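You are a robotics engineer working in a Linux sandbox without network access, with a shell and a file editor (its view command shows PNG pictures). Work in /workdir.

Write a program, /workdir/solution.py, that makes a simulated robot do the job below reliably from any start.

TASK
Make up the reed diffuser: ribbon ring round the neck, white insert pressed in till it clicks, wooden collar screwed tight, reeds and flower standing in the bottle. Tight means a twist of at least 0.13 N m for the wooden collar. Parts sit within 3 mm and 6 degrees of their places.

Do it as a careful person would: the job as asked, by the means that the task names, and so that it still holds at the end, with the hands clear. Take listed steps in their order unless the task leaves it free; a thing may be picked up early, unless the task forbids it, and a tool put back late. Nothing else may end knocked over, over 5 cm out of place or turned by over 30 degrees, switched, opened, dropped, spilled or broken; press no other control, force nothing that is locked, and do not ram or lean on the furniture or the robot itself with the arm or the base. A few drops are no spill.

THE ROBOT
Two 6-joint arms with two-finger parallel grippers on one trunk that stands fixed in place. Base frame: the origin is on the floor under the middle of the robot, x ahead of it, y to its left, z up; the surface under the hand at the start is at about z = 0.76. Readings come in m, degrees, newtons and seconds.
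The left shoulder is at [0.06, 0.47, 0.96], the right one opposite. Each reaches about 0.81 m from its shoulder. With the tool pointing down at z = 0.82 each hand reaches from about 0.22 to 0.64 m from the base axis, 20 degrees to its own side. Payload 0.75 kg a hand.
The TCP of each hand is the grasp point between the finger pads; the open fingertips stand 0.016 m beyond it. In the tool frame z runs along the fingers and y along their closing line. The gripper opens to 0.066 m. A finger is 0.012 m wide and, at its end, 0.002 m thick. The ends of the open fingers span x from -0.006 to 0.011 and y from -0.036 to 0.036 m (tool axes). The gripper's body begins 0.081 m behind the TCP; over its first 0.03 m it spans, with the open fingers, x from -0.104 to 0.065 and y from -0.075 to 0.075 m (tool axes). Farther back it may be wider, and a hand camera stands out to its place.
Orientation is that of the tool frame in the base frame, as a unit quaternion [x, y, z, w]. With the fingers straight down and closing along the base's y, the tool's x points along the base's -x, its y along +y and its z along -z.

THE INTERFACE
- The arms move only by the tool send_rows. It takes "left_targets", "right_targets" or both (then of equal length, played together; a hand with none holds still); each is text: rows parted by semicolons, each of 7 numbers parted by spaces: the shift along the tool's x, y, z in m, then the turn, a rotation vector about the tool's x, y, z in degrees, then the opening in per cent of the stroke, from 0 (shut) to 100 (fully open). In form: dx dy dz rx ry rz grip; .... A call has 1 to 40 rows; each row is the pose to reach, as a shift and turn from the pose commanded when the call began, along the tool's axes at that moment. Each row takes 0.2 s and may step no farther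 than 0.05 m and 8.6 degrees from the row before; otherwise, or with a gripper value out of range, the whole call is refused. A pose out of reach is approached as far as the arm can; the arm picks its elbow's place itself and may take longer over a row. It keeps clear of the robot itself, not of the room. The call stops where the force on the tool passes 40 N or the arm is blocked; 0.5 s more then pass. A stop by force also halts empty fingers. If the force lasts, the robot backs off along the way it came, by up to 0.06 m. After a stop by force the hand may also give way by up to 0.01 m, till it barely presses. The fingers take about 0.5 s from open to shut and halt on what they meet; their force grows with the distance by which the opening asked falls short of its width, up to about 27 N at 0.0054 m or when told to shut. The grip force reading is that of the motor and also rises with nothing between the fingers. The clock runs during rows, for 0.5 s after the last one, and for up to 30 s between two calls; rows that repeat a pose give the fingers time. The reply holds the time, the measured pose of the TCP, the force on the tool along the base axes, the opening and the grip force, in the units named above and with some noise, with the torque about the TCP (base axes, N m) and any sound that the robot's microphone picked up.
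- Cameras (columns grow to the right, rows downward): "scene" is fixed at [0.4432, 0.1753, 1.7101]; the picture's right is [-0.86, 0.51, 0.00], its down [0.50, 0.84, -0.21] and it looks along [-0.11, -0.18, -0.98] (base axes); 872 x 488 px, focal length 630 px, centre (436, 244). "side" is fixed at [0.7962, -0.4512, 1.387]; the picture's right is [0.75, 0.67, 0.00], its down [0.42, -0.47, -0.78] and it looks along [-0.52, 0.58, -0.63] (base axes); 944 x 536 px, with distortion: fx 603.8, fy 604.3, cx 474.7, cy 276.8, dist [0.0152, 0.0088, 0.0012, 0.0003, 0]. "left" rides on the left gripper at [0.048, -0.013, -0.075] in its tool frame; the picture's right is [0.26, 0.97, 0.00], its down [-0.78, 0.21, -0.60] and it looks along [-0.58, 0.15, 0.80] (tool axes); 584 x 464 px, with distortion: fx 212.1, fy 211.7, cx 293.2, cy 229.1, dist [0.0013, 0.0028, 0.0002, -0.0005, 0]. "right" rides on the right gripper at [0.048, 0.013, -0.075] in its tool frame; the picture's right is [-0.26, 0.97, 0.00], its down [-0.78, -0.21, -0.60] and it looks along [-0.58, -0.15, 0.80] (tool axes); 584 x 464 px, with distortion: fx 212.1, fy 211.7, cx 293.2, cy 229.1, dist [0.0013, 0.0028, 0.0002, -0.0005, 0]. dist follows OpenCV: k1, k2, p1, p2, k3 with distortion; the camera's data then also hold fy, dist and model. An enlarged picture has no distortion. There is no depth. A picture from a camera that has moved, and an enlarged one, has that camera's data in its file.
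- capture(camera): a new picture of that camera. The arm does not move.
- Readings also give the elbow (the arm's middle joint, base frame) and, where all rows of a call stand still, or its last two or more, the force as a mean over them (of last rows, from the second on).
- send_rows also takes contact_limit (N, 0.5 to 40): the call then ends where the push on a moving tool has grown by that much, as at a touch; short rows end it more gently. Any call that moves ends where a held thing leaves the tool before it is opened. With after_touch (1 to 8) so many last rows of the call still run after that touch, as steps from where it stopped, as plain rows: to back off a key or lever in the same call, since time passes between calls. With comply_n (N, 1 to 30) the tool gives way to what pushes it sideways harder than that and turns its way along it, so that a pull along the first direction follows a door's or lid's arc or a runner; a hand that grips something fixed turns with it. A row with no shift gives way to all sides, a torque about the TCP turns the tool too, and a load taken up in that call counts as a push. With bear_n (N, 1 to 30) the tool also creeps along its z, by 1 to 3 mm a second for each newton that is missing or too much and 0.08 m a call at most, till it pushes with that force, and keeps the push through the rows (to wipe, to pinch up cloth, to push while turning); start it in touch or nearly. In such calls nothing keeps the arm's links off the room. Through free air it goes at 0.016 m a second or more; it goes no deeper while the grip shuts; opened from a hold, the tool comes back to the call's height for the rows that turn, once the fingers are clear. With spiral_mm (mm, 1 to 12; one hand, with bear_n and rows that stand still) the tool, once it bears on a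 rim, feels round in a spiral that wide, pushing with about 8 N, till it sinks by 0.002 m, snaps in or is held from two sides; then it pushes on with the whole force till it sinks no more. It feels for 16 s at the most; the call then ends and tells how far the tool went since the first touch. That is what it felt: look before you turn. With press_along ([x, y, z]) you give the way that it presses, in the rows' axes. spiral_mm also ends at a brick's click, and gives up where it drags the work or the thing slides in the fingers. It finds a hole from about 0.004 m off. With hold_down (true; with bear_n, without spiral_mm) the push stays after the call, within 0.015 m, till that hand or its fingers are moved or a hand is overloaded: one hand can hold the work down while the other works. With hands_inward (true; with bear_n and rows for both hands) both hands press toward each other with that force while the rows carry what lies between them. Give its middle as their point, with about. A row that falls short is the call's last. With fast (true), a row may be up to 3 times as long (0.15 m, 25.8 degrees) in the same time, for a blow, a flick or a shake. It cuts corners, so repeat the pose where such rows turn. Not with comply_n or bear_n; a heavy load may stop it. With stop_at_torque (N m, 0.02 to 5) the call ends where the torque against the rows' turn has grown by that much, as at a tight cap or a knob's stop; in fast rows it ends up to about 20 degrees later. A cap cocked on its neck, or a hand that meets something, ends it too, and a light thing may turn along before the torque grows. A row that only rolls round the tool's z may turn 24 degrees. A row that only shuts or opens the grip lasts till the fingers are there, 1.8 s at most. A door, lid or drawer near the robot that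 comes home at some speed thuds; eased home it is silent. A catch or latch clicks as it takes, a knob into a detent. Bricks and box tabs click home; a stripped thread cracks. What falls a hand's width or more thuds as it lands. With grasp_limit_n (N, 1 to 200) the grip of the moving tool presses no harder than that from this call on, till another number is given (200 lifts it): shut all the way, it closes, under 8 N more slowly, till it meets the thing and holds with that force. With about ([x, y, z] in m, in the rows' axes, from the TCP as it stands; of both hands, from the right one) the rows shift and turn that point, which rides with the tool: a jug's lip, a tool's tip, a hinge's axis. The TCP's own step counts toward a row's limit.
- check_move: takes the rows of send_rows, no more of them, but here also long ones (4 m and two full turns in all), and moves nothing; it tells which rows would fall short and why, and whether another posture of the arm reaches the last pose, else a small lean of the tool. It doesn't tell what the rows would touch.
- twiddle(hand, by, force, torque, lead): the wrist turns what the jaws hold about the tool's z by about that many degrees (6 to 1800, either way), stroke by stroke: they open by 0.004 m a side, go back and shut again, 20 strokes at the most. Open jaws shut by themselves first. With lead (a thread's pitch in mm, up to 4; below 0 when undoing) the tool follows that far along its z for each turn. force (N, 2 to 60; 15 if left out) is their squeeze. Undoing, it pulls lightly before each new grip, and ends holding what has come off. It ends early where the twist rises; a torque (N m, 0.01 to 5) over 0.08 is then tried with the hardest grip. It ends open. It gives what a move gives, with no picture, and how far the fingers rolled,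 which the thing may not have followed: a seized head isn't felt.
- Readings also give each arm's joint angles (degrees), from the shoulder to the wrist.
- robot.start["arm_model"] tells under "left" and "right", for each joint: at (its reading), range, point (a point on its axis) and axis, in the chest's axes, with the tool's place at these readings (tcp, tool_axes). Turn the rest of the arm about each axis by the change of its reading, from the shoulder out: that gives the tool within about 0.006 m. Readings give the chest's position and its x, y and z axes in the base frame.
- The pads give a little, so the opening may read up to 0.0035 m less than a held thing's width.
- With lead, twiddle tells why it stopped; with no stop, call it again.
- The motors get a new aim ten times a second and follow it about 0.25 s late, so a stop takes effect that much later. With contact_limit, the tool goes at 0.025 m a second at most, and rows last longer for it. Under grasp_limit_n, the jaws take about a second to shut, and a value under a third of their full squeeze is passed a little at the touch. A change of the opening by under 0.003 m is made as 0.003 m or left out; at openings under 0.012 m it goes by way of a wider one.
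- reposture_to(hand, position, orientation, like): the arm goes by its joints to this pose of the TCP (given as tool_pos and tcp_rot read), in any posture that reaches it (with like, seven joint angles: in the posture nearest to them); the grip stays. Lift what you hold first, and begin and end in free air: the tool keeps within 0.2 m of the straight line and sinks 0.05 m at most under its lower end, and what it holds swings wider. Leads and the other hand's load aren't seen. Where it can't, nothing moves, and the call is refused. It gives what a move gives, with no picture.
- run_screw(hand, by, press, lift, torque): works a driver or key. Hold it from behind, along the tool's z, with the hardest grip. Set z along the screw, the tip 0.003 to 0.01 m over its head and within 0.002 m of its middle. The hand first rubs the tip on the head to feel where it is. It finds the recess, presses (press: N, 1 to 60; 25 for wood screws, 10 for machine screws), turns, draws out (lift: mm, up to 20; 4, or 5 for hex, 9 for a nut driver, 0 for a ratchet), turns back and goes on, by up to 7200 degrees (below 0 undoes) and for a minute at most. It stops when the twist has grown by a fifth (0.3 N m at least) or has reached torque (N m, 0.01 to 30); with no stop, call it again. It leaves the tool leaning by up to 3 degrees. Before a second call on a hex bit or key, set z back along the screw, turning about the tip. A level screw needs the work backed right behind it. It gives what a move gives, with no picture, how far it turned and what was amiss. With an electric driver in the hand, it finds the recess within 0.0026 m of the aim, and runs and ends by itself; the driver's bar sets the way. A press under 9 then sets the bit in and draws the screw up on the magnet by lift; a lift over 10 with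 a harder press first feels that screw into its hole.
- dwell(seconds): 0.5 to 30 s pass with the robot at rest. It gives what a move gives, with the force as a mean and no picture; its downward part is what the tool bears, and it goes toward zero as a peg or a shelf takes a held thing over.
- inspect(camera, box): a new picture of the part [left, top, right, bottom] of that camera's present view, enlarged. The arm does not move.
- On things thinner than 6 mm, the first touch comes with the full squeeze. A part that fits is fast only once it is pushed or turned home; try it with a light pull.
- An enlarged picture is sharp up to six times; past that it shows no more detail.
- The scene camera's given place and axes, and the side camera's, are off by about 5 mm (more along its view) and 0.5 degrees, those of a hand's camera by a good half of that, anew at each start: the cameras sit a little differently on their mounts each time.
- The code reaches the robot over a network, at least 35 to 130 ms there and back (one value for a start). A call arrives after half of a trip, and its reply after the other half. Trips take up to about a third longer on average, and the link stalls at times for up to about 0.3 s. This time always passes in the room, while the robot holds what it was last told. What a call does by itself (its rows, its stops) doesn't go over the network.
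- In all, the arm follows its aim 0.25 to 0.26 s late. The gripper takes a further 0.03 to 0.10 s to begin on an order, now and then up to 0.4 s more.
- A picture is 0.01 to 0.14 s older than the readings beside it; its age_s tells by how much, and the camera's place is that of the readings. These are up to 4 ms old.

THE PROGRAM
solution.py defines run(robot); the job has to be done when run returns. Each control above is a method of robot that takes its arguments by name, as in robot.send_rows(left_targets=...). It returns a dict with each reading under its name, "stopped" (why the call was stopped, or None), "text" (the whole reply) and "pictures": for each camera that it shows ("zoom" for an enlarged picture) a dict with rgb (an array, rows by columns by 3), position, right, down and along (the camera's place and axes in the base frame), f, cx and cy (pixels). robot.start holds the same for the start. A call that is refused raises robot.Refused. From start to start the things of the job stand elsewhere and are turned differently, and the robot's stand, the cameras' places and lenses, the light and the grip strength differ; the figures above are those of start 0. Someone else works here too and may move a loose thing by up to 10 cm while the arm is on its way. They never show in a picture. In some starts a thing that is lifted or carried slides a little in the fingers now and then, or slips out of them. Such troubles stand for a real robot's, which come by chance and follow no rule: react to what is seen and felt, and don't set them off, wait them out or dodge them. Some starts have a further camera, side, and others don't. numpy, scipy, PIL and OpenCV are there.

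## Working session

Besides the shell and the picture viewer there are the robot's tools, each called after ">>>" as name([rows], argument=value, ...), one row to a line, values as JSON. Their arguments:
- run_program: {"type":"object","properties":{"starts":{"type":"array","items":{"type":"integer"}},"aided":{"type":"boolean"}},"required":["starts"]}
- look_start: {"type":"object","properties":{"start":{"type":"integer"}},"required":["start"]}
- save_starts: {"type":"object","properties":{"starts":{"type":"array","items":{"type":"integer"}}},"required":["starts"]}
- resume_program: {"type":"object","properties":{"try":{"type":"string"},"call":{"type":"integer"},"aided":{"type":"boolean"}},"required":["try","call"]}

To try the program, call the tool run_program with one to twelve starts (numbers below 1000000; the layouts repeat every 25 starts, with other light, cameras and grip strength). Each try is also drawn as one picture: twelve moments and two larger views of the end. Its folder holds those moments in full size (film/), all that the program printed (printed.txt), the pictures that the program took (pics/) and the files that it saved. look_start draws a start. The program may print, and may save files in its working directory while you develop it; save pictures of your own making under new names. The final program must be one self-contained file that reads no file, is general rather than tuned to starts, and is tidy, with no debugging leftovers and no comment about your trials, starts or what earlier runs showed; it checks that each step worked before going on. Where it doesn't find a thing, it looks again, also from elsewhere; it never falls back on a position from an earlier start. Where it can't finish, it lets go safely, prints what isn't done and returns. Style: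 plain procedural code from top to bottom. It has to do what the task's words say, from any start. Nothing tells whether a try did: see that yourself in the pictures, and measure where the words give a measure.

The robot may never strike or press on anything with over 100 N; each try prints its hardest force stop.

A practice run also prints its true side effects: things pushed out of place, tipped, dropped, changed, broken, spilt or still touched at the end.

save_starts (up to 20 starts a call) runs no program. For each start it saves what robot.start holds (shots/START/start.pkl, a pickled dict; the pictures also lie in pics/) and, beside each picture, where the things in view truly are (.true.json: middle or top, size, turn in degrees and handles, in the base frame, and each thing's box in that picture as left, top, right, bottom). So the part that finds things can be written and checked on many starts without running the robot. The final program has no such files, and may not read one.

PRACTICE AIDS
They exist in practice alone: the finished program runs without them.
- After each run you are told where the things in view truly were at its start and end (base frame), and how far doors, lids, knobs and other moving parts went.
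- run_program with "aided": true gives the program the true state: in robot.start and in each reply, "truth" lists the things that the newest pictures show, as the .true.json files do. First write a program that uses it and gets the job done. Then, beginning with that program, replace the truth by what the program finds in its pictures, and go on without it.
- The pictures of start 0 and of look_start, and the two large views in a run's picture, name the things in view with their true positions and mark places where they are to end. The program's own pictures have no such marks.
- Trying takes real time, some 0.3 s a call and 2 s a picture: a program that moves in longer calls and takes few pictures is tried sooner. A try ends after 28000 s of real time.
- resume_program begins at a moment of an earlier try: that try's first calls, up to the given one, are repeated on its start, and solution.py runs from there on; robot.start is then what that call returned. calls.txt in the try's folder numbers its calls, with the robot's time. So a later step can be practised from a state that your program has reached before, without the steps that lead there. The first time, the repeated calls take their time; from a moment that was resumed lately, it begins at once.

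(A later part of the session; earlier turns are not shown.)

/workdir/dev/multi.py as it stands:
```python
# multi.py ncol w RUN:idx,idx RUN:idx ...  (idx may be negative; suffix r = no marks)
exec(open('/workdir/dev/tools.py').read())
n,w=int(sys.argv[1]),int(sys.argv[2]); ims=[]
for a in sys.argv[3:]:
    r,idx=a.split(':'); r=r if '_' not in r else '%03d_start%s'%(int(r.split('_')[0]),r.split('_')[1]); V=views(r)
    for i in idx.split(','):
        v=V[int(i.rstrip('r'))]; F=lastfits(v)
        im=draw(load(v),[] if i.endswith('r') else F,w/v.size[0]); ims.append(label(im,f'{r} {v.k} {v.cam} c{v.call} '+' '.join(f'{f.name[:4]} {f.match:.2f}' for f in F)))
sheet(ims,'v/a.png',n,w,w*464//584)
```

```bash
cd /workdir && cat src/p9a*.py
```

```text
# ---------------------------------------------------------------- the reeds and the flower

# Heights of a stick's tip over the standing sticks, over the hole and in it, and of the fingers when they let go.
OVER_STICKS, OVER_HOLE, IN_HOLE, LET_GO = 0.210, 0.145, 0.122, 0.218
# How far from its tip a stick is held, from the best to the worst: for the bottle, and just to move it.
HIGH_GRIPS, ANY_GRIPS = (0.178, 0.184, 0.168), (0.178, 0.160, 0.140, 0.120, 0.100, 0.080)
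# The tool's leans and rolls against a stick, from the best to the worst.
FROM_THE_SIDE = [(70, 180), (55, 180), (85, 180), (40, 180)]
FROM_ABOVE = [(90, 180), (90, 0), (80, 180), (80, 0), (105, 180), (105, 0), (120, 180), (120, 0)]


def gripped_at(load):
    return -load.place @ load.axes[:, 2]


def plan_entry(cell, arm, load):
    """How a hand can lower a stick into the bottle on the shoulder's arc, which leans it outward as it sinks."""
    hole = along(cell.things["bottle"], IN_HOLE)
    descent = RAISE * np.degrees((IN_HOLE + gripped_at(load) - LET_GO) / norm(hole - arm.shoulder))
    axes = turn(2, np.arange(0, 360, 7.5)) @ turn(1, 180) @ swing(load.axes[:, 2], -Z)
    waist = np.nan_to_num(joints_for(arm, hole - axes @ load.place, axes)[:, 0]) * arm.mirror[0]
    axes = spin(np.radians(4) * turn(2, waist)[..., 1]) @ axes
    joints = joints_for(arm, hole - axes @ load.place, axes)
    plan = best_pose(cell, arm, 0 * Z, *links(arm, joints - descent)[2:], hand_beads(STROKE), ("reeds",))
    if plan.score > 0:
        plan.joints = plan.joints + descent
        plan.axes = links(arm, plan.joints)[3]
        plan.up = plan.axes @ load.axes[:, 2]
    return plan


def plan_stick(cell, key, grips=HIGH_GRIPS):
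    """The best hand and way to take a stick, from the side if it stands and from above if it lies; None if there is none."""
    stick, plans = cell.things[key], []
    lies = stick.axes[2, 2] < 0.7
    for order, length in enumerate(grips if lies else grips[:1]):
        place, opening = along(stick, length), 0.015 if lies else 0.026
        point = (FINGERTIP - min(0.012, place[2] - TABLE - 0.0005)) * Z
        for rank, (lean, roll) in enumerate(FROM_ABOVE if lies else FROM_THE_SIDE):
            axes = stick.axes @ tool_axes(np.arange(0, 360, 7.5), lean, roll)
            downward = (axes[:, 2, 2] < 0) & (np.abs(axes[:, 2, 1]) < (0.5 if stick.name == "flower" else 0.14))
            load = Record(place=point - length * stick.axes[:, 2] @ axes[0], axes=axes[0].T @ stick.axes)
            for arm in cell.arms:
                plan = best_pose(cell, arm, point, place, axes, hand_beads(opening), (key,), downward | (not lies))
                if plan.score > 0 and grips is HIGH_GRIPS:
                    plan.score = min(plan.score, plan_entry(cell, arm, load).score)
                plan.score -= 0.05 * rank + 0.05 * order
                plan.key, plan.length, plan.opening = key, length, opening
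                plans.append(plan)
        if any(plan.score > 1.4 for plan in plans):
            break
    return best_plan(plans)


def fit_block(cell, view, rise):
    found = cell.things["block"]
    for reach in (0.012, 0.004):
        found = refit(cell, view, found, reach=reach, slack=(0.01, 0.01, rise), lean=1.0)
    dbg("   block", round(found.match, 2), found.count, np.round((found.place - cell.things["block"].place) * 1000, 1))  #DBG
    return found


def look_at_stick(cell, arm, key):
    """Measure where a stick lies, or the block in which it stands, with a hand's camera."""
    stick = cell.things[key]
    if key in BARE:
        found = refit_stick(look(cell, arm), stick, 0.015)
    else:
        view = look(cell, arm, cell.things["block"].place, 0.11)
        found = fit_block(cell, view, 0.003)
        sure = found.good and found.count >= (30 if norm(found.place - cell.things["block"].place) < 0.005 else 80)
        found = sure and Record(full=found.full, **vars(on_table(view, found)))
    if not found:
        raise RuntimeError(f"the {stick.name} isn't where it was")
    set_thing(cell, found)
    dbg("   seen", key, np.round((along(cell.things[key], 0.178) - along(stick, 0.178)) * 1000, 1))  #DBG


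def block_stays(cell, arm):
    """Whether the block is still on the table, as the scene camera sees it, or else the hand that has no reed."""
    block, watcher = cell.things["block"], other_arm(cell, arm)
    corners = block.place + np.array([[x, y, 1] for x in (-0.5, 0.5) for y in (-0.5, 0.5)]) * BLOCK @ block.axes.T
    for looker, edges in ((None, 80), (watcher, 45), (watcher, 25)):
        if looker:
            set_grip(cell, watcher, STROKE)
            travel(cell, watcher, vantages(cell, watcher, corners, arm_now(arm))[0], margin=0.04)
        found = fit_block(cell, look(cell, looker, block.place, 0.11), 0.02)
        if found.good and found.count >= edges:
            return found.place[2] < TABLE + 0.008
    return False


def draw_reed(cell, arm):
    """Draw a reed straight up, nearly out of its hole. If it binds there and the light block comes along, put both back."""
    place, axes = tool_pose(arm)
    advance(cell, arm, 0 * Z, place + 0.019 * Z, axes)
    stays = block_stays(cell, arm)
    dbg_true("block")  #DBG
    if not stays:
        advance(cell, arm, 0 * Z, place, axes)
        set_grip(cell, arm, 0.026)
        arm.load = None
        raise RuntimeError("the reed sticks in the block")


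def take_stick(cell, plan):
    """Grasp a stick near its top, and lift it."""
    arm, key = plan.arm, plan.key
    dbg("take", key, arm.side, np.round(plan.joints), round(angle_between(plan.axes[:, 2], -Z)), round(plan.score, 2), plan.length)  #DBG
    set_grip(cell, arm, STROKE)
    go_over(cell, arm, plan.joints, 0.07)
    before = cell.things[key]
    look_at_stick(cell, arm, key)
    stick = cell.things[key]
    place, axes = along(stick, plan.length), swing(before.axes[:, 2], stick.axes[:, 2]) @ plan.axes
    set_grip(cell, arm, plan.opening)
    line_up(cell, arm, plan.point, place, axes, 0.0015)
    if lower(cell, arm, plan.point, place[2], 0.001) > 0.005:
        raise RuntimeError(f"the hand doesn't get down to the {stick.name}")
    set_grip(cell, arm, 0, 15)
    hold(arm, stick)
    arm.load.place[1] -= along(arm.load, plan.length)[1]
    dbg("   opening", arm.opening)  #DBG
    if not holding(arm):
        raise RuntimeError(f"the hand missed the {stick.name}")
    if key not in BARE:
        draw_reed(cell, arm)
        cell.things["block"].full.remove(key)
    del cell.things[key]
    lift(cell, arm, 0.06)


def vantages(cell, arm, points, avoid):
    """Two postures from which a hand's camera looks down on an upright row of points, from unlike sides."""
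    random, tries, middle = cell.random, 6000, points.mean(axis=0)
    bearing = heading(middle - arm.shoulder) + random.uniform(-80, 80, tries)
    sight = turn(2, bearing)[..., 0] * random.uniform(0.12, 0.28, (tries, 1)) - Z * random.uniform(0.1, 0.26, (tries, 1))
    axes = tool_axes(bearing + random.uniform(-40, 40, tries), random.uniform(0, 90, tries), random.uniform(0, 360, tries))
    joints = joints_for(arm, middle - sight - axes @ arm.mount[0], axes)
    facing = angle_between(axes @ arm.mount[1][:, 2], sight) < 35
    joints = joints[facing & (range_left(joints) > 4) & (np.abs(joints[:, 3]) < 100)][:500]
    gaps = clearance(arm, joints, hand_beads(arm.opening), np.vstack([obstacles(cell, arm), avoid]))
    able, corner = [], table_grid()[0, 0]
    for posture, gap in zip(joints[gaps > 0.035], gaps[gaps > 0.035]):
        pose = links(arm, posture)[2:]
        view = lens(cell, arm, pose)
        screens = np.vstack([placed(finger_beads(arm.opening) + [0, 0, 0, 0.004], *pose), avoid])
        backdrop = sample(cell.cloth, (at_height(view, points, TABLE) - corner)[:, 1::-1] / GRID, outside=0.3)
        plain = backdrop * ~behind(view.eye, 3 * points - 2 * view.eye, screens)
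        shown = np.mean((~behind(view.eye, points, screens) & in_view(view, project(view, points), 25)) * (0.55 + 0.45 * plain))
        able.append((posture, view.eye - middle, 2 * shown + 5 * min(gap, 0.06) - norm(view.eye - middle)))
    if len(able) < 2:
        raise RuntimeError(f"the {arm.side} hand finds no place to watch from")
    joints, eyes, merit = [np.array(column) for column in zip(*able)]
    apart = np.abs(np.sin(np.radians(heading(eyes)[:, None] - heading(eyes))))
    score = merit[:, None] + merit + 2 * np.minimum(apart, 0.8) - 0.002 * np.abs(joints[:, None] - joints).max(axis=2)
    pair = np.unravel_index(np.argmax(score), score.shape)
    dbg("   vantages", len(able), np.round(merit[list(pair)], 2), round(apart[pair], 2), np.round(eyes[list(pair)], 2).tolist())  #DBG
    return list(joints[list(pair)])


def watch_stick(cell, arm, lengths, reach):
    """Find a stretch of the stick in a hand with the other hand's camera, gauged by the collar.

    Gives the normal and the offset of the plane through the camera in which the stick lies.
    """
    ends, collar = along(carried(arm), lengths), cell.things["collar"]
    for spare in (reach, 0.1):
        view, found = look(cell, other_arm(cell, arm), np.vstack([ends, collar.place]), 0.02 + spare), collar
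        for width in (0.012, 0.005, 0.002):
            found = refit(cell, view, found, reach=width, slack=(0.004, 0.004, 0.002), lean=1.0)
        if found.match < 0.4:
            raise RuntimeError("the bottle isn't where it was")
        shift, sight = along(collar, 0.015) - along(found, 0.015), unit(along(found, 0.015) - view.eye)
        view.eye = view.eye + shift - sight * (shift @ sight)
        seen = trace(view, arm.load.name, *ends, spare, min(spare, 0.02))
        dbg("   watch", round(found.match, 2), np.round(shift * 1000, 1), round(seen.match, 2))  #DBG
        if seen.match > 0.42:
            normal = unit(np.cross(seen.a - view.eye, seen.b - view.eye))
            return np.r_[normal, normal @ view.eye]
    raise RuntimeError(f"the {arm.load.name} has slipped in the fingers")


def measure_stick(cell, arm, postures, reach):
    """Measure how a hand holds its stick, from two postures of the other hand. Gives by how many degrees it has swung."""
    stick, planes = carried(arm), []
    lengths = [max(TABLE + OVER_HOLE - 0.01 - stick.place[2], 0), gripped_at(arm.load) - 0.012]
    postures.reverse()
    for joints in postures:
        if norm(other_arm(cell, arm).aim - joints) > 1:
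            travel(cell, other_arm(cell, arm), joints, margin=0.04)
        planes.append(watch_stick(cell, arm, lengths, reach))
    planes, way = np.array(planes), stick.axes[:, 2]
    low, top = [np.linalg.solve(np.vstack([planes[:, :3], way]), np.r_[planes[:, 3], end @ way]) for end in along(stick, lengths)]
    dbg("   stick", np.round((np.array([low, top]) - along(stick, lengths)) * 1000, 1).tolist())  #DBG
    hold(arm, stick_at(stick.name, top - lengths[1] * unit(top - low), top))
    return angle_between(top - low, way)


def right_in_hole(cell, arm, hole, lean):
    """Turn a stick about the hole with the wrist alone, till it leans by so many degrees and its tip is off the wall."""
    before = carried(arm)
    up = np.radians(lean) * unit(before.axes[:2, 2])

    def misfit(change):
        stick = carried(arm, links(arm, joints + np.r_[0, 0, 0, change])[2:])
        off = along(stick, (hole - stick.place)[2] / stick.axes[2, 2]) - hole
        return np.r_[off[:2] / 0.0007, (stick.axes[:2, 2] - up) / 0.03, (stick.place - before.place)[2] / 0.004, change / 10]

    for share in (0.5, 0.8):
        joints = exact_joints(arm)
        follow(cell, arm, list(line(arm.aim, arm.aim + share * np.r_[0, 0, 0, least_squares(misfit, np.zeros(3)).x], 5)[1:]))
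        joints = exact_joints(arm)  #DBG
        dbg("   righted", np.round(misfit(np.zeros(3))[:5] * [0.7, 0.7, 1.7, 1.7, 4], 1))  #DBG


def aim_stick(cell, arm, plan, postures, target):
    """Bring a stick's tip over the collar so that it sinks onto a target. Gives whether it is well aimed."""
    def miss():
        return point_at(arm, landing(arm, exact_joints(arm), arm.load.place, target[2]), arm.load.place) - target

    line_up(cell, arm, arm.load.place, target, swing(plan.axes @ arm.load.axes[:, 2], plan.up) @ plan.axes, 0.001, skew=2)
    if not feel_down(cell, arm, arm.load.place, TABLE + OVER_HOLE, 0.012):
        return False
    measure_stick(cell, arm, postures, 0.012)
    dbg("   miss", np.round(miss() * 1000, 1))  #DBG
    for _ in range(4):
        if 0.0012 < norm(miss()) < 0.008:
            wrist_turn(cell, arm, arm.load.place, 0 * Z, -0.7 * miss())
            dbg("   nudged", np.round(miss() * 1000, 1))  #DBG
    return norm(miss()) < 0.003


def sink_stick(cell, arm, postures, hole):
    """Feel a stick through the hole and on down. Gives whether it went in; its tip may land on the insert or on other sticks."""
    if not feel_down(cell, arm, arm.load.place, TABLE + 0.1, 0.003):
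        return False
    measure_stick(cell, arm, postures, 0.012)
    dbg("   through", np.round((along(carried(arm), (hole - carried(arm).place)[2]) - hole) * 1000, 1))  #DBG
    return norm(along(carried(arm), (hole - carried(arm).place)[2]) - hole) < HOLE["collar"] \
        and feel_down(cell, arm, arm.load.place, TABLE + LET_GO - gripped_at(arm.load), 0.005)


def views_from(cell, arm, postures, place):
    """Enlarged views of a place from each of some postures."""
    views = []
    postures.reverse()
    for joints in postures:
        if norm(arm.aim - joints) > 1:
            travel(cell, arm, joints, margin=0.04)
        views.append(look(cell, arm, place, 0.06))
    return views


def head_stays_up(cell, arm, postures):
    """Open the hand on the flower's stem. Gives whether its head stays up, as the other hand sees it before and after."""
    watcher, head, squares, sums = other_arm(cell, arm), along(carried(arm), STEM + HEAD / 2), 0, 0
    views = views_from(cell, watcher, postures, head)
    set_grip(cell, arm, STROKE)
    send(cell, arm, [arm.aim] * 5)
    for before, after in zip(views[::-1], views_from(cell, watcher, postures, head)):
        half = int(0.014 * before.focal[0] / norm(head - before.eye))
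        patch = cv2.getRectSubPix(before.image, (2 * half + 1,) * 2, project(before, head).tolist())
        _, match, _, corner = cv2.minMaxLoc(cv2.matchTemplate(after.image, patch, cv2.TM_CCOEFF_NORMED))
        dbg("   head match", round(match, 2))  #DBG
        if match < 0.75:
            return False
        sight = ray(after, np.array(corner) + half)
        across = np.eye(3) - np.outer(sight, sight)
        squares, sums = squares + across, sums + across @ after.eye
    dbg("   head moved", np.round((np.linalg.solve(squares, sums) - head) * 1000, 1))  #DBG
    return np.linalg.solve(squares, sums)[2] > head[2] - 0.010


def let_stick_go(cell, arm):
    set_grip(cell, arm, STROKE if arm.load.name == "flower" else 0.03)
    arm.load = None
    slide(cell, arm, 0.015 * Z - 0.07 * tool_pose(arm)[1][:, 2])


def stand_in_bottle(cell, arm):
    """Lower the stick in a hand through the collar's hole, watched by the other hand, and let go."""
    name, watcher, hole = arm.load.name, other_arm(cell, arm), along(cell.things["bottle"], IN_HOLE)
    plan = plan_entry(cell, arm, arm.load)
    if plan.score < 0:
        raise RuntimeError(f"the hand can't hold the {name} over the bottle")
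    dbg("entry", name, arm.side, np.round(plan.joints), round(plan.score, 2))  #DBG
    park(cell, watcher)
    set_grip(cell, watcher, STROKE)
    travel(cell, arm, landing(arm, plan.joints, arm.load.place, TABLE + OVER_STICKS + 0.02), pace=0.7)
    centres, radii = arm_beads(arm, plan.joints + np.array([[-9], [0], [10]]) * RAISE, hand_beads(0.01))
    postures = vantages(cell, watcher, line(hole, hole + 0.22 * Z, 12), beads(centres.reshape(-1, 3), np.tile(radii, 3)))
    # The hole is freest on the side from which the standing reeds lean away.
    for bearing in (180, 135, 225, 180, 90, 270, 0):
        if measure_stick(cell, arm, postures, 0.04) > 10 or not holding(arm):
            raise RuntimeError(f"the {name} has slipped in the fingers")
        if aim_stick(cell, arm, plan, postures, hole + 0.0025 * turn(2, bearing) @ cell.lean) and sink_stick(cell, arm, postures, hole):
            break
        dbg_stick(cell, arm, "blocked")  #DBG
        lift(cell, arm, TABLE + OVER_STICKS - carried(arm).place[2])
    else:
        raise RuntimeError(f"the {name} doesn't go into the bottle")
    right_in_hole(cell, arm, hole, 7 if name == "reed" else 0)
    dbg_stick(cell, arm, "in")  #DBG
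    if name == "flower" and head_stays_up(cell, arm, postures):
        set_grip(cell, arm, 0, 8)
        raise RuntimeError("the flower has jammed between the reeds")
    cell.lean = unit(carried(arm).axes[:, 2] * [1, 1, 0])
    let_stick_go(cell, arm)
    cell.fitted.append("reeds" if name == "reed" else name)
    set_thing(cell, cell.things["bottle"])
    dbg_stick(cell, arm, "free")  #DBG
    park(cell, watcher)


def lay_down(cell, arm):
    """Lay the stick in a hand on a free strip of the table, if there is one."""
    spots, way, length = free_spots(cell, carried(arm)), arm.load.axes[:, 2], gripped_at(arm.load)
    axes, grip = tool_axes(BEARINGS, 0) @ swing(way, np.sign(way[0]) * X), along(arm.load, length)
    for place in spots:
        strips = place + (axes @ way)[:, None] * (np.linspace(0.02, 0.21, 5) - length)[:, None]
        free = norm(strips[:, :, None] - spots).min(axis=2).max(axis=1) < 0.018
        plan = free.any() and best_pose(cell, arm, grip, place + 0.022 * Z, axes, hand_beads(0.03), allowed=free)
        if plan and plan.score > 1.5:
            name = arm.load.name
            go_over(cell, arm, plan.joints, 0.05)
            line_up(cell, arm, grip, place + 0.022 * Z, plan.axes, 0.005, skew=3)
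            lower(cell, arm, grip, TABLE + (0.02 if name == "flower" else 0.014), 0.003)
            set_grip(cell, arm, 0.02)
            cell.things[name], arm.load = carried(arm), None
            lift(cell, arm, 0.06)
            search(cell, [name])
            return


def shift_stick(cell, key):
    """Move a stick that lies on the table to a free strip of it."""
    plan = plan_stick(cell, key, ANY_GRIPS)
    if plan is None:
        raise RuntimeError(f"no hand gets at the {key}")
    take_stick(cell, plan)
    lay_down(cell, plan.arm)


def put_stick(cell, name):
    """Stand a reed or the flower in the bottle. One that lies too near another thing is moved first."""
    for moved in (False, True):
        if holder_of(cell, name) is None:
            plan = best_plan([plan_stick(cell, key) for key, thing in cell.things.items() if thing.name == name])
            if name in cell.things and not moved and (plan is None or plan.score < 1.1):
                shift_stick(cell, name)
            elif plan is None:
                raise RuntimeError(f"no hand can bring the {name} to the bottle")
            else:
                take_stick(cell, plan)
    stand_in_bottle(cell, holder_of(cell, name))
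```

```bash
cd /workdir && cat src/p5*.py && cat dev/sum.py dev/at.py
```

```text
# ---------------------------------------------------------------- looking, and calibrating by what is seen

SCENE_ERRORS = np.array([0.005, 0.005, 0.008, 0.008, 0.008, 0.008])
GOOD_MATCH = {"ring": 0.6, "insert": 0.75, "collar": 0.7, "bottle": 0.5, "block": 0.45}
LANDMARKS = ("ring", "insert", "collar", "bottle")


def scene_pose(cell, errors):
    eye, axes = camera_frame(cell.cameras["scene"])
    return eye + errors[:3], spin(errors[3:]) @ axes


def lens(cell, arm, pose=None):
    """The geometry of a hand's camera, or with no arm the scene camera's, without a picture."""
    picture = cell.cameras[arm.side if arm else "scene"]
    eye, axes = camera_on_tool(arm, *(pose or tool_pose(arm)), arm.errors) if arm else scene_pose(cell, cell.scene_errors)
    return Record(eye=eye, axes=axes, focal=np.full(2, picture["f"]), centre=np.array([picture["cx"], picture["cy"]]),
                  size=np.array(picture["rgb"].shape[1::-1]))


def look(cell, arm=None, points=None, spare=0.0):
    """A view from a hand's camera or the scene camera, enlarged to show some points if they are given."""
    camera, wide = arm.side if arm else "scene", lens(cell, arm)
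    box = None
    if points is not None:
        points = np.atleast_2d(points)
        pixels = np.clip(project(wide, points), 0, wide.size)
        half = np.ptp(pixels, axis=0) / 2 + spare * wide.focal / norm(points - wide.eye).min()
        half = wide.size * np.clip(np.max(half / wide.size), 1 / 12, 0.5)
        middle = np.clip((pixels.min(axis=0) + pixels.max(axis=0)) / 2, half, wide.size - half)
        box = [int(round(value)) for value in np.r_[middle - half, middle + half]] if half[0] < 0.45 * wide.size[0] else None
    if box:
        picture = cell.robot.inspect(camera=camera, box=box)["pictures"]["zoom"]
    else:
        picture = cell.robot.capture(camera=camera)["pictures"][camera]
    if arm:
        eye, axes = camera_frame(picture)
        arm.read_axes = axes @ arm.mount[1].T
        arm.read_place = eye - arm.read_axes @ arm.mount[0]
        wide = lens(cell, arm)
    view = make_view(picture, wide.eye, wide.axes)
    view.arm = arm
    view.screens = np.vstack([placed(finger_beads(each.opening), *tool_pose(each)) if each is arm else arm_now(each)
                              for each in cell.arms])
    dbg_look(cell, view)  #DBG
    return view


def refit(cell, view, thing, screens=(), **options):
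    """Fit a thing in a view, leaving out what the arms and the given things hide."""
    screens = np.vstack([view.screens, thing_beads(screens)])
    found = fit(view, thing, hidden=lambda points: behind(view.eye, points, screens), **options)
    found.good = found.match >= GOOD_MATCH[thing.name] and found.count >= 25
    dbg_fit(cell, view, found)  #DBG
    return found


def others_than(cell, name):
    held = [carried(arm) for arm in cell.arms if arm.load is not None]
    return [thing for thing in list(cell.things.values()) + held if thing.name not in (name, "bag", "reed", "reeds", "flower")]


def face_bow(view, ring):
    """Turn a fitted ring so that its bow lies on its -y side."""
    yaws = np.arange(0, 360, 5)
    bows = BOW @ np.swapaxes(turn(2, yaws), 1, 2)
    shown = ~crosses((view.eye - ring.place) @ ring.axes, bows.reshape(-1, 3), [(0.021, 0, 0.009)], np.inf)
    rgb = sample(view.image, project(view, ring.place + bows @ ring.axes.T))
    pink = ramp(rgb @ PINK / np.maximum(rgb[..., 1], 0.1), 0.15, 0.5) - 0.3
    ring.axes = ring.axes @ turn(2, yaws[np.argmax(np.sum(pink * shown.reshape(pink.shape), axis=1))])
    return ring


def locate(cell, view, name, near, radius, lean=1.0):
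    """A thing's pose within radius of a place, and at about its height, or None."""
    size = radius + (0.09 if name == "block" else 0.045)
    screens = others_than(cell, name) if lean < 2 else ()
    guesses = spot(view, name, table_grid(near[:2] - size, near[:2] + size), near[2])
    for guess in guesses + [Record(name=name, place=near, axes=np.eye(3))] * (radius < 0.02):
        if np.abs(guess.place - near)[:2].max() < radius:
            found = refit(cell, view, guess, screens, reach=0.006, lean=lean)
            if found.count:
                found = refit(cell, view, Record(name=name, place=found.place, axes=turn(2, heading(found.axes[:, 0]))),
                              screens, reach=0.0025, lean=lean)
            if found.good and abs(found.place[2] - near[2]) < 0.02 + 0.1 * norm(found.place - view.eye):
                return face_bow(view, found) if name == "ring" else found
    return None


def on_table(view, found, base=TABLE):
    """A fitted thing, set upright and slid along its line of sight to stand on the table, or at another height."""
    middle = 0.5 * (BLOCK[2] if found.name == "block" else STACK[found.name][-1][2])
    sight = found.place + middle * found.axes[:, 2] - view.eye
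    place = view.eye + sight * (base + middle - view.eye[2]) / sight[2] - middle * Z
    return Record(name=found.name, place=place, axes=turn(2, heading(found.axes[:, 0])))


def add_sighting(cell, view, found, thing):
    """Keep where a camera saw the middle of a thing, for the calibration."""
    middle = 0.5 * STACK[thing.name][-1][2]
    local = (found.place + middle * found.axes[:, 2] - view.eye) @ view.axes
    pixel = norm(local) / view.focal[0]
    deep = norm(local) * (0.004 + 0.6 * pixel / (2 * STACK[thing.name][0][0]))
    spread = np.eye(3) * (0.0005 ** 2 + (0.4 * pixel) ** 2) + np.outer(unit(local), unit(local)) * deep ** 2
    arm = view.arm
    cell.sightings.append(Record(arm=arm, thing=thing, middle=middle, local=local,
                                 weight=np.linalg.cholesky(np.linalg.inv(spread * (4 if thing.name == "bottle" else 1))).T,
                                 reading=(arm.joints, arm.read_place, arm.read_axes) if arm else None))


def calibrate(cell):
    """Find the errors of the arms and cameras, and the places of things, that agree best with all sightings."""
    things = list({id(seen.thing): seen.thing for seen in cell.sightings}.values())
    spreads = np.r_[ARM_ERRORS, ARM_ERRORS, SCENE_ERRORS]
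    groups = []
    for index, arm in enumerate(cell.arms + [None]):
        own = [seen for seen in cell.sightings if seen.arm is arm]
        if own:
            groups.append(Record(
                arm=arm, errors=slice(index * len(ARM_ERRORS), (index + 1) * len(ARM_ERRORS)),
                which=[[id(thing) for thing in things].index(id(seen.thing)) for seen in own],
                height=np.array([seen.thing.place[2] + seen.middle for seen in own]),
                local=np.array([seen.local for seen in own]), weight=np.array([seen.weight for seen in own]),
                reading=[np.array(part) for part in zip(*[seen.reading for seen in own])] if arm else None))

    def misfit(values):
        errors, places = values[:len(spreads)] * spreads, values[len(spreads):].reshape(-1, 2) * 0.01
        parts = [values[:len(spreads)]]
        for group in groups:
            own = errors[group.errors]
            eye, axes = camera_on_tool(group.arm, *true_frame(group.arm, *group.reading, own), own) if group.arm \
                else scene_pose(cell, own)
            local = ((np.c_[places[group.which], group.height] - eye)[:, None] @ axes)[:, 0]
            off = (group.weight @ (local - group.local)[..., None])[..., 0]
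            size = np.maximum(norm(off), 1e-6)[:, None]
            parts.append((off / size * np.sqrt(np.log1p((size / softness) ** 2)) * softness).ravel())
        return np.concatenate(parts)

    values = np.r_[np.r_[cell.arms[0].errors, cell.arms[1].errors, cell.scene_errors] / spreads,
                   np.ravel([thing.place[:2] for thing in things]) / 0.01]
    for softness in (12, 2.5):
        values = least_squares(misfit, values, max_nfev=12).x
    errors = values[:len(spreads)] * spreads
    cell.arms[0].errors, cell.arms[1].errors, cell.scene_errors = np.split(errors, [len(ARM_ERRORS), 2 * len(ARM_ERRORS)])
    for thing, place in zip(things, values[len(spreads):].reshape(-1, 2) * 0.01):
        thing.place = np.r_[place, thing.place[2]]
    dbg_calibration(cell, misfit(values)[len(spreads):].reshape(-1, 3))  #DBG


def set_thing(cell, thing):
    """Put a thing on the map. The bottle takes along what is fitted to it, and the block the reeds in its holes."""
    cell.things[thing.name] = thing
    if thing.name == "bottle":
        for name in cell.fitted:
            cell.things[name] = Record(name=name, place=thing.place + SEAT[name] * Z, axes=np.eye(3))
    if thing.name == "block":
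        for index, hole in enumerate(REED_HOLES):
            cell.things.pop(index, None)
            if index in thing.full:
                cell.things[index] = Record(name="reed", place=thing.place + thing.axes @ hole + 0.004 * Z, axes=np.eye(3))


def full_holes(cell, view, block):
    """The holes of the block in which a reed stands, or may stand unseen."""
    full = []
    for index, hole in enumerate(REED_HOLES):
        a, b = block.place + block.axes @ hole + np.outer([0.05, REED], Z)
        points = line(a, b, 12)
        shown = ~behind(view.eye, points, view.screens) & in_view(view, project(view, points))
        if shown.mean() < 0.5 or trace(view, "reed", a, b, 0.003, 0.006).match > 0.3:
            full.append(index)
    return full


def locate_stick(cell, arm, view, name):
    """A stick that lies on the table, sought in a wide view and checked in an enlarged one; None if there is none."""
    for guess in spot_sticks(view, name, table_grid((0.1, -0.52), (0.8, 0.48))):
        found = refit_stick(look(cell, arm, along(guess, [0, STEM + HEAD]), 0.035), guess, 0.015)
        if found:
            return found
    return None


def note_bag(cell, view):
    """The gift bag is the one tall thing near the work; its teal bow gives it away."""
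    pixels = project(view, cell.bag_grid)
    rgb = sample(view.image, pixels)
    cell.bag_votes += [(rgb[..., 2] > 1.5 * rgb[..., 0] + 0.08) & (rgb[..., 1] > 1.3 * rgb[..., 0]), in_view(view, pixels)]
    score = cv2.blur(cell.bag_votes[0] / (cell.bag_votes[1] + 0.5), (7, 7))
    if score.max() > 0.2:
        place = cell.bag_grid.reshape(-1, 3)[np.argmax(score)]
        cell.things["bag"] = Record(name="bag", place=np.array([place[0] + 0.03, place[1], TABLE]), axes=np.eye(3))


def find_round_or_block(cell, arm, view, name, base=TABLE):
    """A thing that stands at a height, sought in a wide view and fitted in an enlarged one; None if there is none."""
    for guess in spot(view, name, table_grid(), base):
        if name in HOLE and "bottle" in cell.things and behind(view.eye, guess.place[None], beads(along(cell.things["bottle"], 0.11), 0.02))[0]:
            continue
        top = {"bottle": 0.1, "block": REED}.get(name, 0) * Z
        close = look(cell, arm, guess.place + [0 * Z, top], 0.09 if name == "block" else 0.05)
        seen = locate(cell, close, name, guess.place, 0.012, lean=2.0)
        if seen:
            found = on_table(close, seen, base)
            if name == "block":
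                found.full = full_holes(cell, close, found)
            elif not cell.calibrated:
                add_sighting(cell, close, seen, found)
            return found
    return None


def survey(cell, names, arm=None):
    """Look for things all over the table, from the scene camera or a hand's, and map them. Gives those not found."""
    view, missing = look(cell, arm), []
    for name in names:
        known = cell.things.pop(name, None)
        found = locate_stick(cell, arm, view, name) if name in BARE else find_round_or_block(cell, arm, view, name)
        for part in ("collar", "ring"):
            if name == "bottle" and not found and part in cell.fitted:
                found = find_round_or_block(cell, arm, view, part, TABLE + SEAT[part])
                found = found and Record(name=name, place=found.place - SEAT[part] * Z, axes=np.eye(3))
        if found:
            set_thing(cell, known if name in STACK and known and norm(found.place - known.place) < 0.003 else found)
        else:
            missing.append(name)
        dbg("   survey", name, found and found.place, found and getattr(found, "full", ""))  #DBG
    return missing


def viewpoints(cell, arm, targets, count):
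    """Postures high over the table, as unlike each other as can be, from which a hand's camera sees the targets."""
    random, tries = cell.random, 1500
    place = np.c_[random.uniform(0.2, 0.48, tries), targets[:, 1].mean() + random.uniform(-0.3, 0.3, tries),
                  random.uniform(1.0, 1.14, tries)]
    over = random.random(tries) < 0.4
    axes = tool_axes(heading(place - arm.shoulder) + random.uniform(-45, 45, tries),
                     np.where(over, random.uniform(25, 85, tries), random.uniform(0, 40, tries)),
                     180 * over + random.uniform(-80, 80, tries))
    joints = joints_for(arm, place, axes)
    joints = joints[(range_left(joints) > 4) & (np.abs(joints[:, 3]) < 90)][:400]
    hand = hand_beads(arm.opening, arm.load)
    centres, _ = arm_beads(arm, joints, hand)
    joints = joints[(clearance(arm, joints, hand, obstacles(cell, arm)) > 0.055) & (centres[..., 0].max(axis=1) < 0.56)]
    seen = []
    for pose in zip(*links(arm, joints)[2:]):
        view = lens(cell, arm, pose)
        free = ~behind(view.eye, targets, placed(finger_beads(arm.opening) + [0, 0, 0, 0.008], *pose))
        seen.append(np.sum(free & in_view(view, project(view, targets), 50) & (ray(view, project(view, targets))[:, 2] < -0.55)))
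    joints = joints[np.array(seen) >= min(np.percentile(seen, 70), 3)]
    scale = np.array([2, 2, 2, 1, 1.5, 0.6])
    chosen = [joints[np.argmin(norm((joints - arm.joints) * scale))]]
    while len(chosen) < count:
        chosen.append(joints[np.argmax(norm((joints[:, None] - np.array(chosen)) * scale).min(axis=1))])
    return sorted(chosen, key=lambda posture: posture[5])


def calibrate_arm(cell, arm):
    """Look at the mapped parts from several postures and learn where this arm and its camera truly are."""
    names = [name for name in LANDMARKS if name in cell.things]
    for joints in viewpoints(cell, arm, np.array([cell.things[name].place for name in names]), 7):
        travel(cell, arm, joints, margin=0.05)
        view = look(cell, arm)
        note_bag(cell, view)
        for name in names:
            thing = cell.things[name]
            if in_view(view, project(view, thing.place), 15):
                found = locate(cell, view, name, thing.place, 0.06, lean=3.0)
                if found:
                    add_sighting(cell, view, found, thing)
        calibrate(cell)
    park(cell, arm)


def search(cell, names):
    """Map things afresh: from the scene camera, and what that doesn't find from the hands' cameras. Gives the lost ones."""
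    for arm in cell.arms:
        park(cell, arm)
    missing = survey(cell, names)
    for arm in [arm for arm in cell.arms if arm.load is None]:
        targets = np.array([[x, y * np.sign(arm.shoulder[1]), TABLE] for x in (0.3, 0.5) for y in (0, 0.25)])
        for joints in viewpoints(cell, arm, targets, 3) if missing else ():
            if missing:
                travel(cell, arm, joints, margin=0.05)
                missing = survey(cell, missing, arm)
        park(cell, arm)
    return missing


def make_cell(robot):
    grid = table_grid((0.45, -0.45), (0.85, 0.45))[::6, ::6] + 0.99 * Z
    return Record(robot=robot, cameras=robot.start["pictures"], arms=[make_arm(robot.start, side) for side in ("left", "right")],
                  random=np.random.default_rng(0), things={}, fitted=[], sightings=[], scene_errors=np.zeros(6),
                  variety=0.0, calibrated=False, clicked=False, screwed=0, reeds=0, lean=0 * Z,
                  cloth=None, bag_grid=grid, bag_votes=np.zeros((2,) + grid.shape[:2]))


def get_ready(cell):
    """Clear the scene camera's view, calibrate both arms and map the table."""
    for arm in cell.arms:
        slide(cell, arm, max(1.12 - arm.read_place[2], 0) * Z, 0.03)
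        travel(cell, arm, rest_posture(arm))
    view = look(cell)
    note_bag(cell, view)
    cell.cloth = cv2.blur(level_masks(view, table_grid(), TABLE).cloth, (9, 9))
    survey(cell, LANDMARKS + ("block",))
    for arm in cell.arms:
        calibrate_arm(cell, arm)
    cell.calibrated = True
    missing = search(cell, ("bottle", "ring", "insert", "collar", "block", "flower"))
    if "bottle" in missing:
        raise RuntimeError("the bottle isn't to be seen")
    cell.reeds = sum(thing.name == "reed" for thing in cell.things.values())
# sum.py RUN -> one line per start: calls per step, troubles, retries
import glob,sys,re
for d in sorted(glob.glob('/workdir/runs/%03d_start*'%int(sys.argv[1])),key=lambda d:int(d.split('start')[1])):
    try: L=open(d+'/out.txt').read().split('\n')
    except Exception: print(d,'no log'); continue
    ev=[]
    for l in L:
        m=re.match(r' *[\d.]+ (c\d+) +(.*)',l)
        if not m:
            if 'Error' in l: ev.append(l.strip()[:80])
            continue
        c,t=m.groups()
        if t.startswith('MARK s'): ev.append(t[5:]+'@'+c[1:])
        elif t.startswith('TROUBLE'): ev.append('['+c+t[7:]+']')
        elif t.startswith('aimed'): ev.append('i')
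        elif t.startswith('entered'): ev.append('e')
        elif t.startswith('blocked'): ev.append('blk')
        elif t.startswith('moving the bottle'): ev.append('MOVE')
        elif t.startswith('take '): ev.append('T'+t.split()[1][:2]+t.split()[2][0].upper())
        elif t.startswith('TEXT') and not re.search('snap|click',t): ev.append('<'+c+t[4:50]+'>')
    print(d.split('_')[-1],' '.join(ev))
# at.py ncol w RUN:call,call ... -> v/a.png (views by call number)
import sys,subprocess,pickle
out=[]
for a in sys.argv[3:]:
    r,cs=a.split(':'); n='%03d_start%s'%(int(r.split('_')[0]),r.split('_')[1]); V=pickle.load(open(f'/workdir/runs/{n}/views.pkl','rb'))
    out.append(r+':'+','.join(str(min(range(len(V)),key=lambda i:abs(V[i]['call']-int(c.rstrip('r')))))+'r'*c.endswith('r') for c in cs.split(',')))
subprocess.run(['python','/workdir/dev/multi.py']+sys.argv[1:3]+out)
```

```bash
cd /workdir && grep -nE "block|TROUBLE" runs/072_start29/out.txt | cut -c1-200 | tail -50
```

```text
8:   9.3 c13    survey block [ 0.4773 -0.0733  0.76  ] [1, 2, 3]
43:  82.8 c50    survey block [ 0.48   -0.0497  0.76  ] [1, 2, 3]
371: 598.5 c559    block 0.0 0 [0. 0. 0.]
372: 598.5 c559 TROUBLE the reed isn't where it was
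382: 604.0 c568    survey block [ 0.4795 -0.0497  0.76  ] [1, 2, 3]
386: 612.3 c572    block 0.4 31 [ -4.7 -18.2   0.2]
387: 612.3 c572 TROUBLE the reed isn't where it was
397: 618.1 c581    survey block [ 0.4796 -0.0494  0.76  ] [1, 2, 3]
401: 626.8 c585    block 0.44 34 [ -4.9 -19.    0. ]
402: 626.8 c585 TROUBLE the reed isn't where it was
412: 632.3 c594    survey block [ 0.4796 -0.0497  0.76  ] [1, 2, 3]
416: 642.3 c598    block 0.56 57 [-9.4 -4.3 -0.6]
417: 642.3 c598 TROUBLE the reed isn't where it was
427: 649.2 c607    survey block [ 0.4797 -0.0496  0.76  ] [1, 2, 3]
431: 658.3 c611    block 0.39 30 [ -7.4 -12.   -0.1]
432: 658.3 c611 TROUBLE the reed isn't where it was
442: 663.8 c620    survey block [ 0.4796 -0.0497  0.76  ] [1, 2, 3]
446: 672.6 c624    block 0.38 29 [ -7.1 -11.9  -0.1]
447: 672.6 c624 TROUBLE the reed isn't where it was
457: 678.3 c633    survey block [ 0.4796 -0.0498  0.76  ] [1, 2, 3]
461: 687.0 c637    block 0.35 27 [ -7.5 -11.6   0. ]
462: 687.0 c637 TROUBLE the reed isn't where it was
472: 692.5 c646    survey block [ 0.4796 -0.0497  0.76  ] [1, 2, 3]
476: 701.8 c650    block 0.61 62 [-9.1 -5.1 -0.3]
477: 701.8 c650 TROUBLE the reed isn't where it was
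487: 708.7 c659    survey block [ 0.4796 -0.0498  0.76  ] [1, 2, 3]
491: 718.3 c663    block 0.66 69 [-9.5 -4.  -0.5]
492: 718.3 c663 TROUBLE the reed isn't where it was
502: 725.1 c672    survey block [ 0.4797 -0.0496  0.76  ] [1, 2, 3]
506: 734.5 c676    block 0.68 81 [ -6.5 -12.8  -0.4]
520: 753.6 c694    block 0.96 82 [ 7.8 -3.6 -0.2]
521: 753.6 c694    TRUE block [ 0.483 -0.063  0.76 ] yaw -69.0 tilt 0
591: 835.1 c760    block 0.97 73 [ 8.  -3.2 -0.3]
592: 835.1 c760 TROUBLE the reed isn't where it was
```

```bash
cd /workdir && sed -n 1,60p runs/072_start29/out.txt | cut -c1-220 | grep -vE "line_up" ; sed -n 500,600p runs/072_start29/out.txt | grep -vE "line_up|feel|advance" | cut -c1-200; python dev/at.py 3 600 72_29:13,50,559,572,598,676
```

```text
   0.0 c0 STEP finding the things
   1.6 c2    travel left 0 2 [ -8. -29. 108.   3.  81.  -8.] [0.124 0.221]
   6.5 c5    travel right 0 2 [ -8. -29. 108.   3.  81.  -8.] [0.216 0.221]
   9.3 c9    survey ring [0.3268 0.2303 0.76  ] 
   9.3 c10    survey insert [ 0.3472 -0.0105  0.76  ] 
   9.3 c11    survey collar [ 0.357  -0.1239  0.76  ] 
   9.3 c12    survey bottle [0.4875 0.0825 0.76  ] 
   9.3 c13    survey block [ 0.4773 -0.0733  0.76  ] [1, 2, 3]
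   9.3 c13    travel left 0 2 [  84.  -51.  145.  -65.   50. -132.] [0.221 0.193]
  19.3 c15    calib n 7 res [0.7 1.  1.2] err [[0.4, -6.8], [-2.6, -7.2], [-3.9, -6.4], [-2.2, -9.1]]
  19.3 c15    travel left 0 2 [  85.   22.   84.  -86.   47. -111.] [0.193 0.17 ]
  22.8 c17    calib n 10 res [0.6 1.1 1.1] err [[0.8, -7.0], [-2.1, -7.5], [-3.4, -6.9], [-1.7, -9.2]]
  22.8 c17    travel left 0 2 [ 52.  41.  30.   8. 101. -69.] [0.171 0.095]
  27.8 c19    calib n 12 res [0.6 1.  1.1] err [[-3.9, -7.4], [-6.7, -8.0], [-7.8, -7.6], [-6.0, -9.4]]
  27.8 c19    travel left 0 2 [ 17. -18. 113.  13.  71.  -4.] [0.099 0.188]
  31.9 c21    calib n 15 res [0.6 1.  1.1] err [[-6.4, -5.2], [-9.1, -6.2], [-10.2, -5.7], [-8.4, -7.6]]
  31.9 c21    travel left 0 2 [ 77.  22.  47. -15.  98. 111.] [0.188 0.203]
  35.9 c23    calib n 18 res [0.6 1.  1.2] err [[-5.0, -4.2], [-7.8, -4.9], [-9.0, -4.3], [-7.1, -6.4]]
  35.9 c23    travel left 0 2 [ 33.  25.  69.  46.  57. 147.] [0.203 0.11 ]
  40.1 c25    calib n 21 res [0.7 1.1 1.3] err [[-3.1, -3.5], [-6.0, -4.3], [-7.3, -3.6], [-5.2, -5.8]]
  40.1 c25    travel left 0 2 [ 75.  13.  87. -49.  36. 166.] [0.109 0.183]
  44.2 c27    calib n 23 res [0.8 1.1 1.3] err [[-3.7, -3.8], [-6.7, -4.6], [-7.9, -3.8], [-5.8, -5.9]]
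  44.2 c27    travel left 0 2 [ -9. -29. 108.   3.  80.  -7.] [0.184 0.221]
  49.3 c28    travel right 0 2 [  86.  -43.  135.  -56.   52. -126.] [0.221 0.205]
  56.0 c30    calib n 27 res [0.6 1.1 1.3] err [[-2.6, -2.3], [-5.1, -3.0], [-6.1, -2.1], [-4.5, -4.0]]
  56.0 c30    travel right 0 2 [ 80.  17.  98. -84.  42. -96.] [0.204 0.129]
  59.2 c32    calib n 30 res [0.6 1.  1.3] err [[-2.1, -2.1], [-4.3, -2.8], [-5.2, -2.0], [-3.8, -3.7]]
  59.2 c32    travel right 0 2 [ 40.  15.  77.   0.  87. -92.] [0.13  0.086]
  63.9 c34    calib n 33 res [0.6 1.  1.3] err [[-0.7, -1.4], [-2.3, -2.1], [-2.8, -1.2], [-2.1, -2.5]]
  63.9 c34    travel right 0 2 [ 32. -24. 125.  25.  57. -13.] [0.086 0.166]
  68.2 c36    calib n 37 res [0.6 1.  1.3] err [[-1.0, -1.6], [-2.9, -2.3], [-3.4, -1.5], [-2.6, -2.8]]
  68.2 c36    travel right 0 2 [ 76. -24. 120. -27.  65.  35.] [0.167 0.198]
  71.0 c38    calib n 40 res [0.6 1.  1.3] err [[-1.0, -1.8], [-2.9, -2.6], [-3.4, -1.8], [-2.6, -3.0]]
  71.0 c38    travel right 0 2 [67. 46. 28. -4. 92. 51.] [0.198 0.143]
  74.4 c40    calib n 44 res [0.6 1.  1.3] err [[-0.5, -1.6], [-2.3, -2.6], [-2.7, -1.8], [-2.1, -2.8]]
  74.4 c40    travel right 0 2 [ 63.   7.  84.  15.  38. 116.] [0.142 0.214]
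  78.4 c42    calib n 48 res [0.6 1.  1.3] err [[-0.6, -1.6], [-2.4, -2.6], [-2.8, -1.9], [-2.2, -2.8]]
  78.4 c42    travel right 0 2 [ -7. -28. 108.   2.  80.  -7.] [0.214 0.221]
  82.8 c45    survey bottle [0.487  0.0824 0.76  ] 
  82.8 c46    survey ring [0.3237 0.2307 0.76  ] 
  82.8 c47    survey insert [ 0.3457 -0.0124  0.76  ] 
  82.8 c48    survey collar [ 0.3561 -0.1268  0.76  ] 
  82.8 c50    survey block [ 0.48   -0.0497  0.76  ] [1, 2, 3]
  82.8 c51    survey flower [0.4591 0.1135 0.762 ] 
  82.8 c51 MARK s1
  82.8 c51 STEP making room round the bottle
  82.8 c51 place 0.65
  82.8 c51 MARK s2
  82.8 c51 STEP the ring
  82.8 c51 take ring left [ 42.  22. 120.  -0.  37.  73.] 0 1.87
  88.0 c52    travel left 0 2 [ 42.  13. 120.  -0.  37.  73.] [0.221 0.048]
  91.0 c54    seen ring [-1.7 -1.3] 0.89
  93.1 c57    seen ring [-0.2  0. ] 0.88
  99.0 c63    at grasp [-1.1647  0.0152  0.2085] -1.0
 101.0 c64    opening 0.0394
 102.5 c66    swung ring 0.85 [ 1.4 -0.1 -2.1] [-8.2  3.9]
 720.1 c666    travel right 0 2 [ -7. -28. 108.   2.  80.  -7.] [0.054 0.221]
 725.1 c670    survey bottle [0.4889 0.0846 0.76  ] 
 725.1 c672    survey block [ 0.4797 -0.0496  0.76  ] [1, 2, 3]
 725.1 c673    survey flower [0.4586 0.1136 0.7619] 
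 725.1 c673 take 1 right [ 63.  36.  85. -79.  68. -62.] 70 1.85 0.178
 729.4 c674    travel right 0 2 [ 63.  29.  85. -79.  68. -62.] [0.221 0.053]
 734.5 c676    block 0.68 81 [ -6.5 -12.8  -0.4]
 734.5 c676    seen 1 [ -6.5 -12.8  -0. ]
 746.7 c686    opening 0.0036
 753.6 c694    block 0.96 82 [ 7.8 -3.6 -0.2]
 753.6 c694    TRUE block [ 0.483 -0.063  0.76 ] yaw -69.0 tilt 0
 755.3 c695 entry reed right [  61.   43.   47.  -49.   37. -126.] 1.83
 756.1 c696    travel right 7 4 [  61.   34.   47.  -49.   37. -126.] [0.055 0.097]
 762.1 c697    vantages 213 [1.14 0.98] 0.82 [[-0.14, 0.24, 0.13], [0.11, 0.24, 0.11]]
 762.1 c697    travel left 0 2 [   8.   38.   41.   55.   91. -118.] [0.221 0.04 ]
 766.8 c699    watch 0.75 [-2.1 -4.2  2.2] 0.87
 766.8 c699    travel left 0 2 [  27.  -21.  117.   30.   43. -107.] [0.04  0.127]
 769.5 c701    watch 0.92 [-1.3 -4.3  1.7] 0.89
 769.5 c701    stick [[4.9, 0.3, 0.2], [5.2, -1.2, 0.1]]
 783.8 c715    watch 0.93 [-3.  -1.8  3.4] 0.8
 783.8 c715    travel left 0 2 [   8.   38.   41.   55.   91. -118.] [0.095 0.04 ]
 786.5 c717    watch 0.88 [-0.6 -1.5  4.1] 0.88
 786.5 c717    stick [[-0.3, -0.4, 0.0], [-0.2, -0.6, 0.0]]
 786.5 c717    miss [-1.1 -0.6  0. ]
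 788.2 c718    nudged [-1.9 -0.2  0. ]
 789.8 c719    nudged [-1.7  1.6  0. ]
 791.4 c720    nudged [-0.7  0.2  0. ]
 805.8 c736    watch 0.88 [-0.9 -1.7  3.9] 0.84
 805.8 c736    travel left 0 2 [  27.  -21.  117.   30.   43. -107.] [0.04  0.087]
 808.6 c738    watch 0.88 [-2.4 -2.5  3. ] 0.94
 808.6 c738    stick [[-0.5, 0.9, -0.0], [0.7, -0.7, -0.0]]
 808.6 c738    through [ 0.9 -1.3 -0.1]
 822.2 c751    righted [ 2.8 -1.8  2.7  2.5 -2.2]
 823.5 c752    righted [ 1.2  0.2  3.2  2.1 -4.1]
 823.5 c753    in bottle [0.491, 0.09, 0.819] 0 [([2.0, 2.0, 71.0], 11)]
 827.6 c756    free bottle [0.491, 0.09, 0.819] 0 [([1.0, 1.0, 46.0], 12)]
 827.6 c756    travel left 0 2 [ -8. -29. 108.   3.  80.  -7.] [0.117 0.221]
 831.6 c757 take 3 right [ 69.  39.  80. -79.  67. -65.] 70 1.85 0.178
 833.0 c758    travel right 0 2 [ 69.  32.  80. -79.  67. -65.] [0.08  0.055]
 835.1 c760    block 0.97 73 [ 8.  -3.2 -0.3]
 835.1 c760 TROUBLE the reed isn't where it was
 835.1 c761    TRUE ring [0.4906 0.0901 0.8515] yaw -168.0 tilt 0
 835.1 c761    TRUE insert [0.491  0.09   0.8675] yaw -133.0 tilt 0
 835.1 c761    TRUE collar [0.491 0.09  0.863] yaw 33.0 tilt 0
 835.1 c761    TRUE bottle [0.491 0.09  0.76 ] yaw -103.0 tilt 0
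 835.1 c761    TRUE flower [0.346, 0.141, 0.771] yaw -101.0 tilt 86
 835.1 c761    TRUE reeds [([0.446, -0.038, 0.859], 0), ([0.492, 0.091, 0.865], 12), ([0.495, -0.019, 0.859], 0)]
 835.1 c761 MARK t10
 838.2 c764    travel right 0 2 [ -7. -28. 108.   2.  80.  -7.] [0.098 0.221]
```

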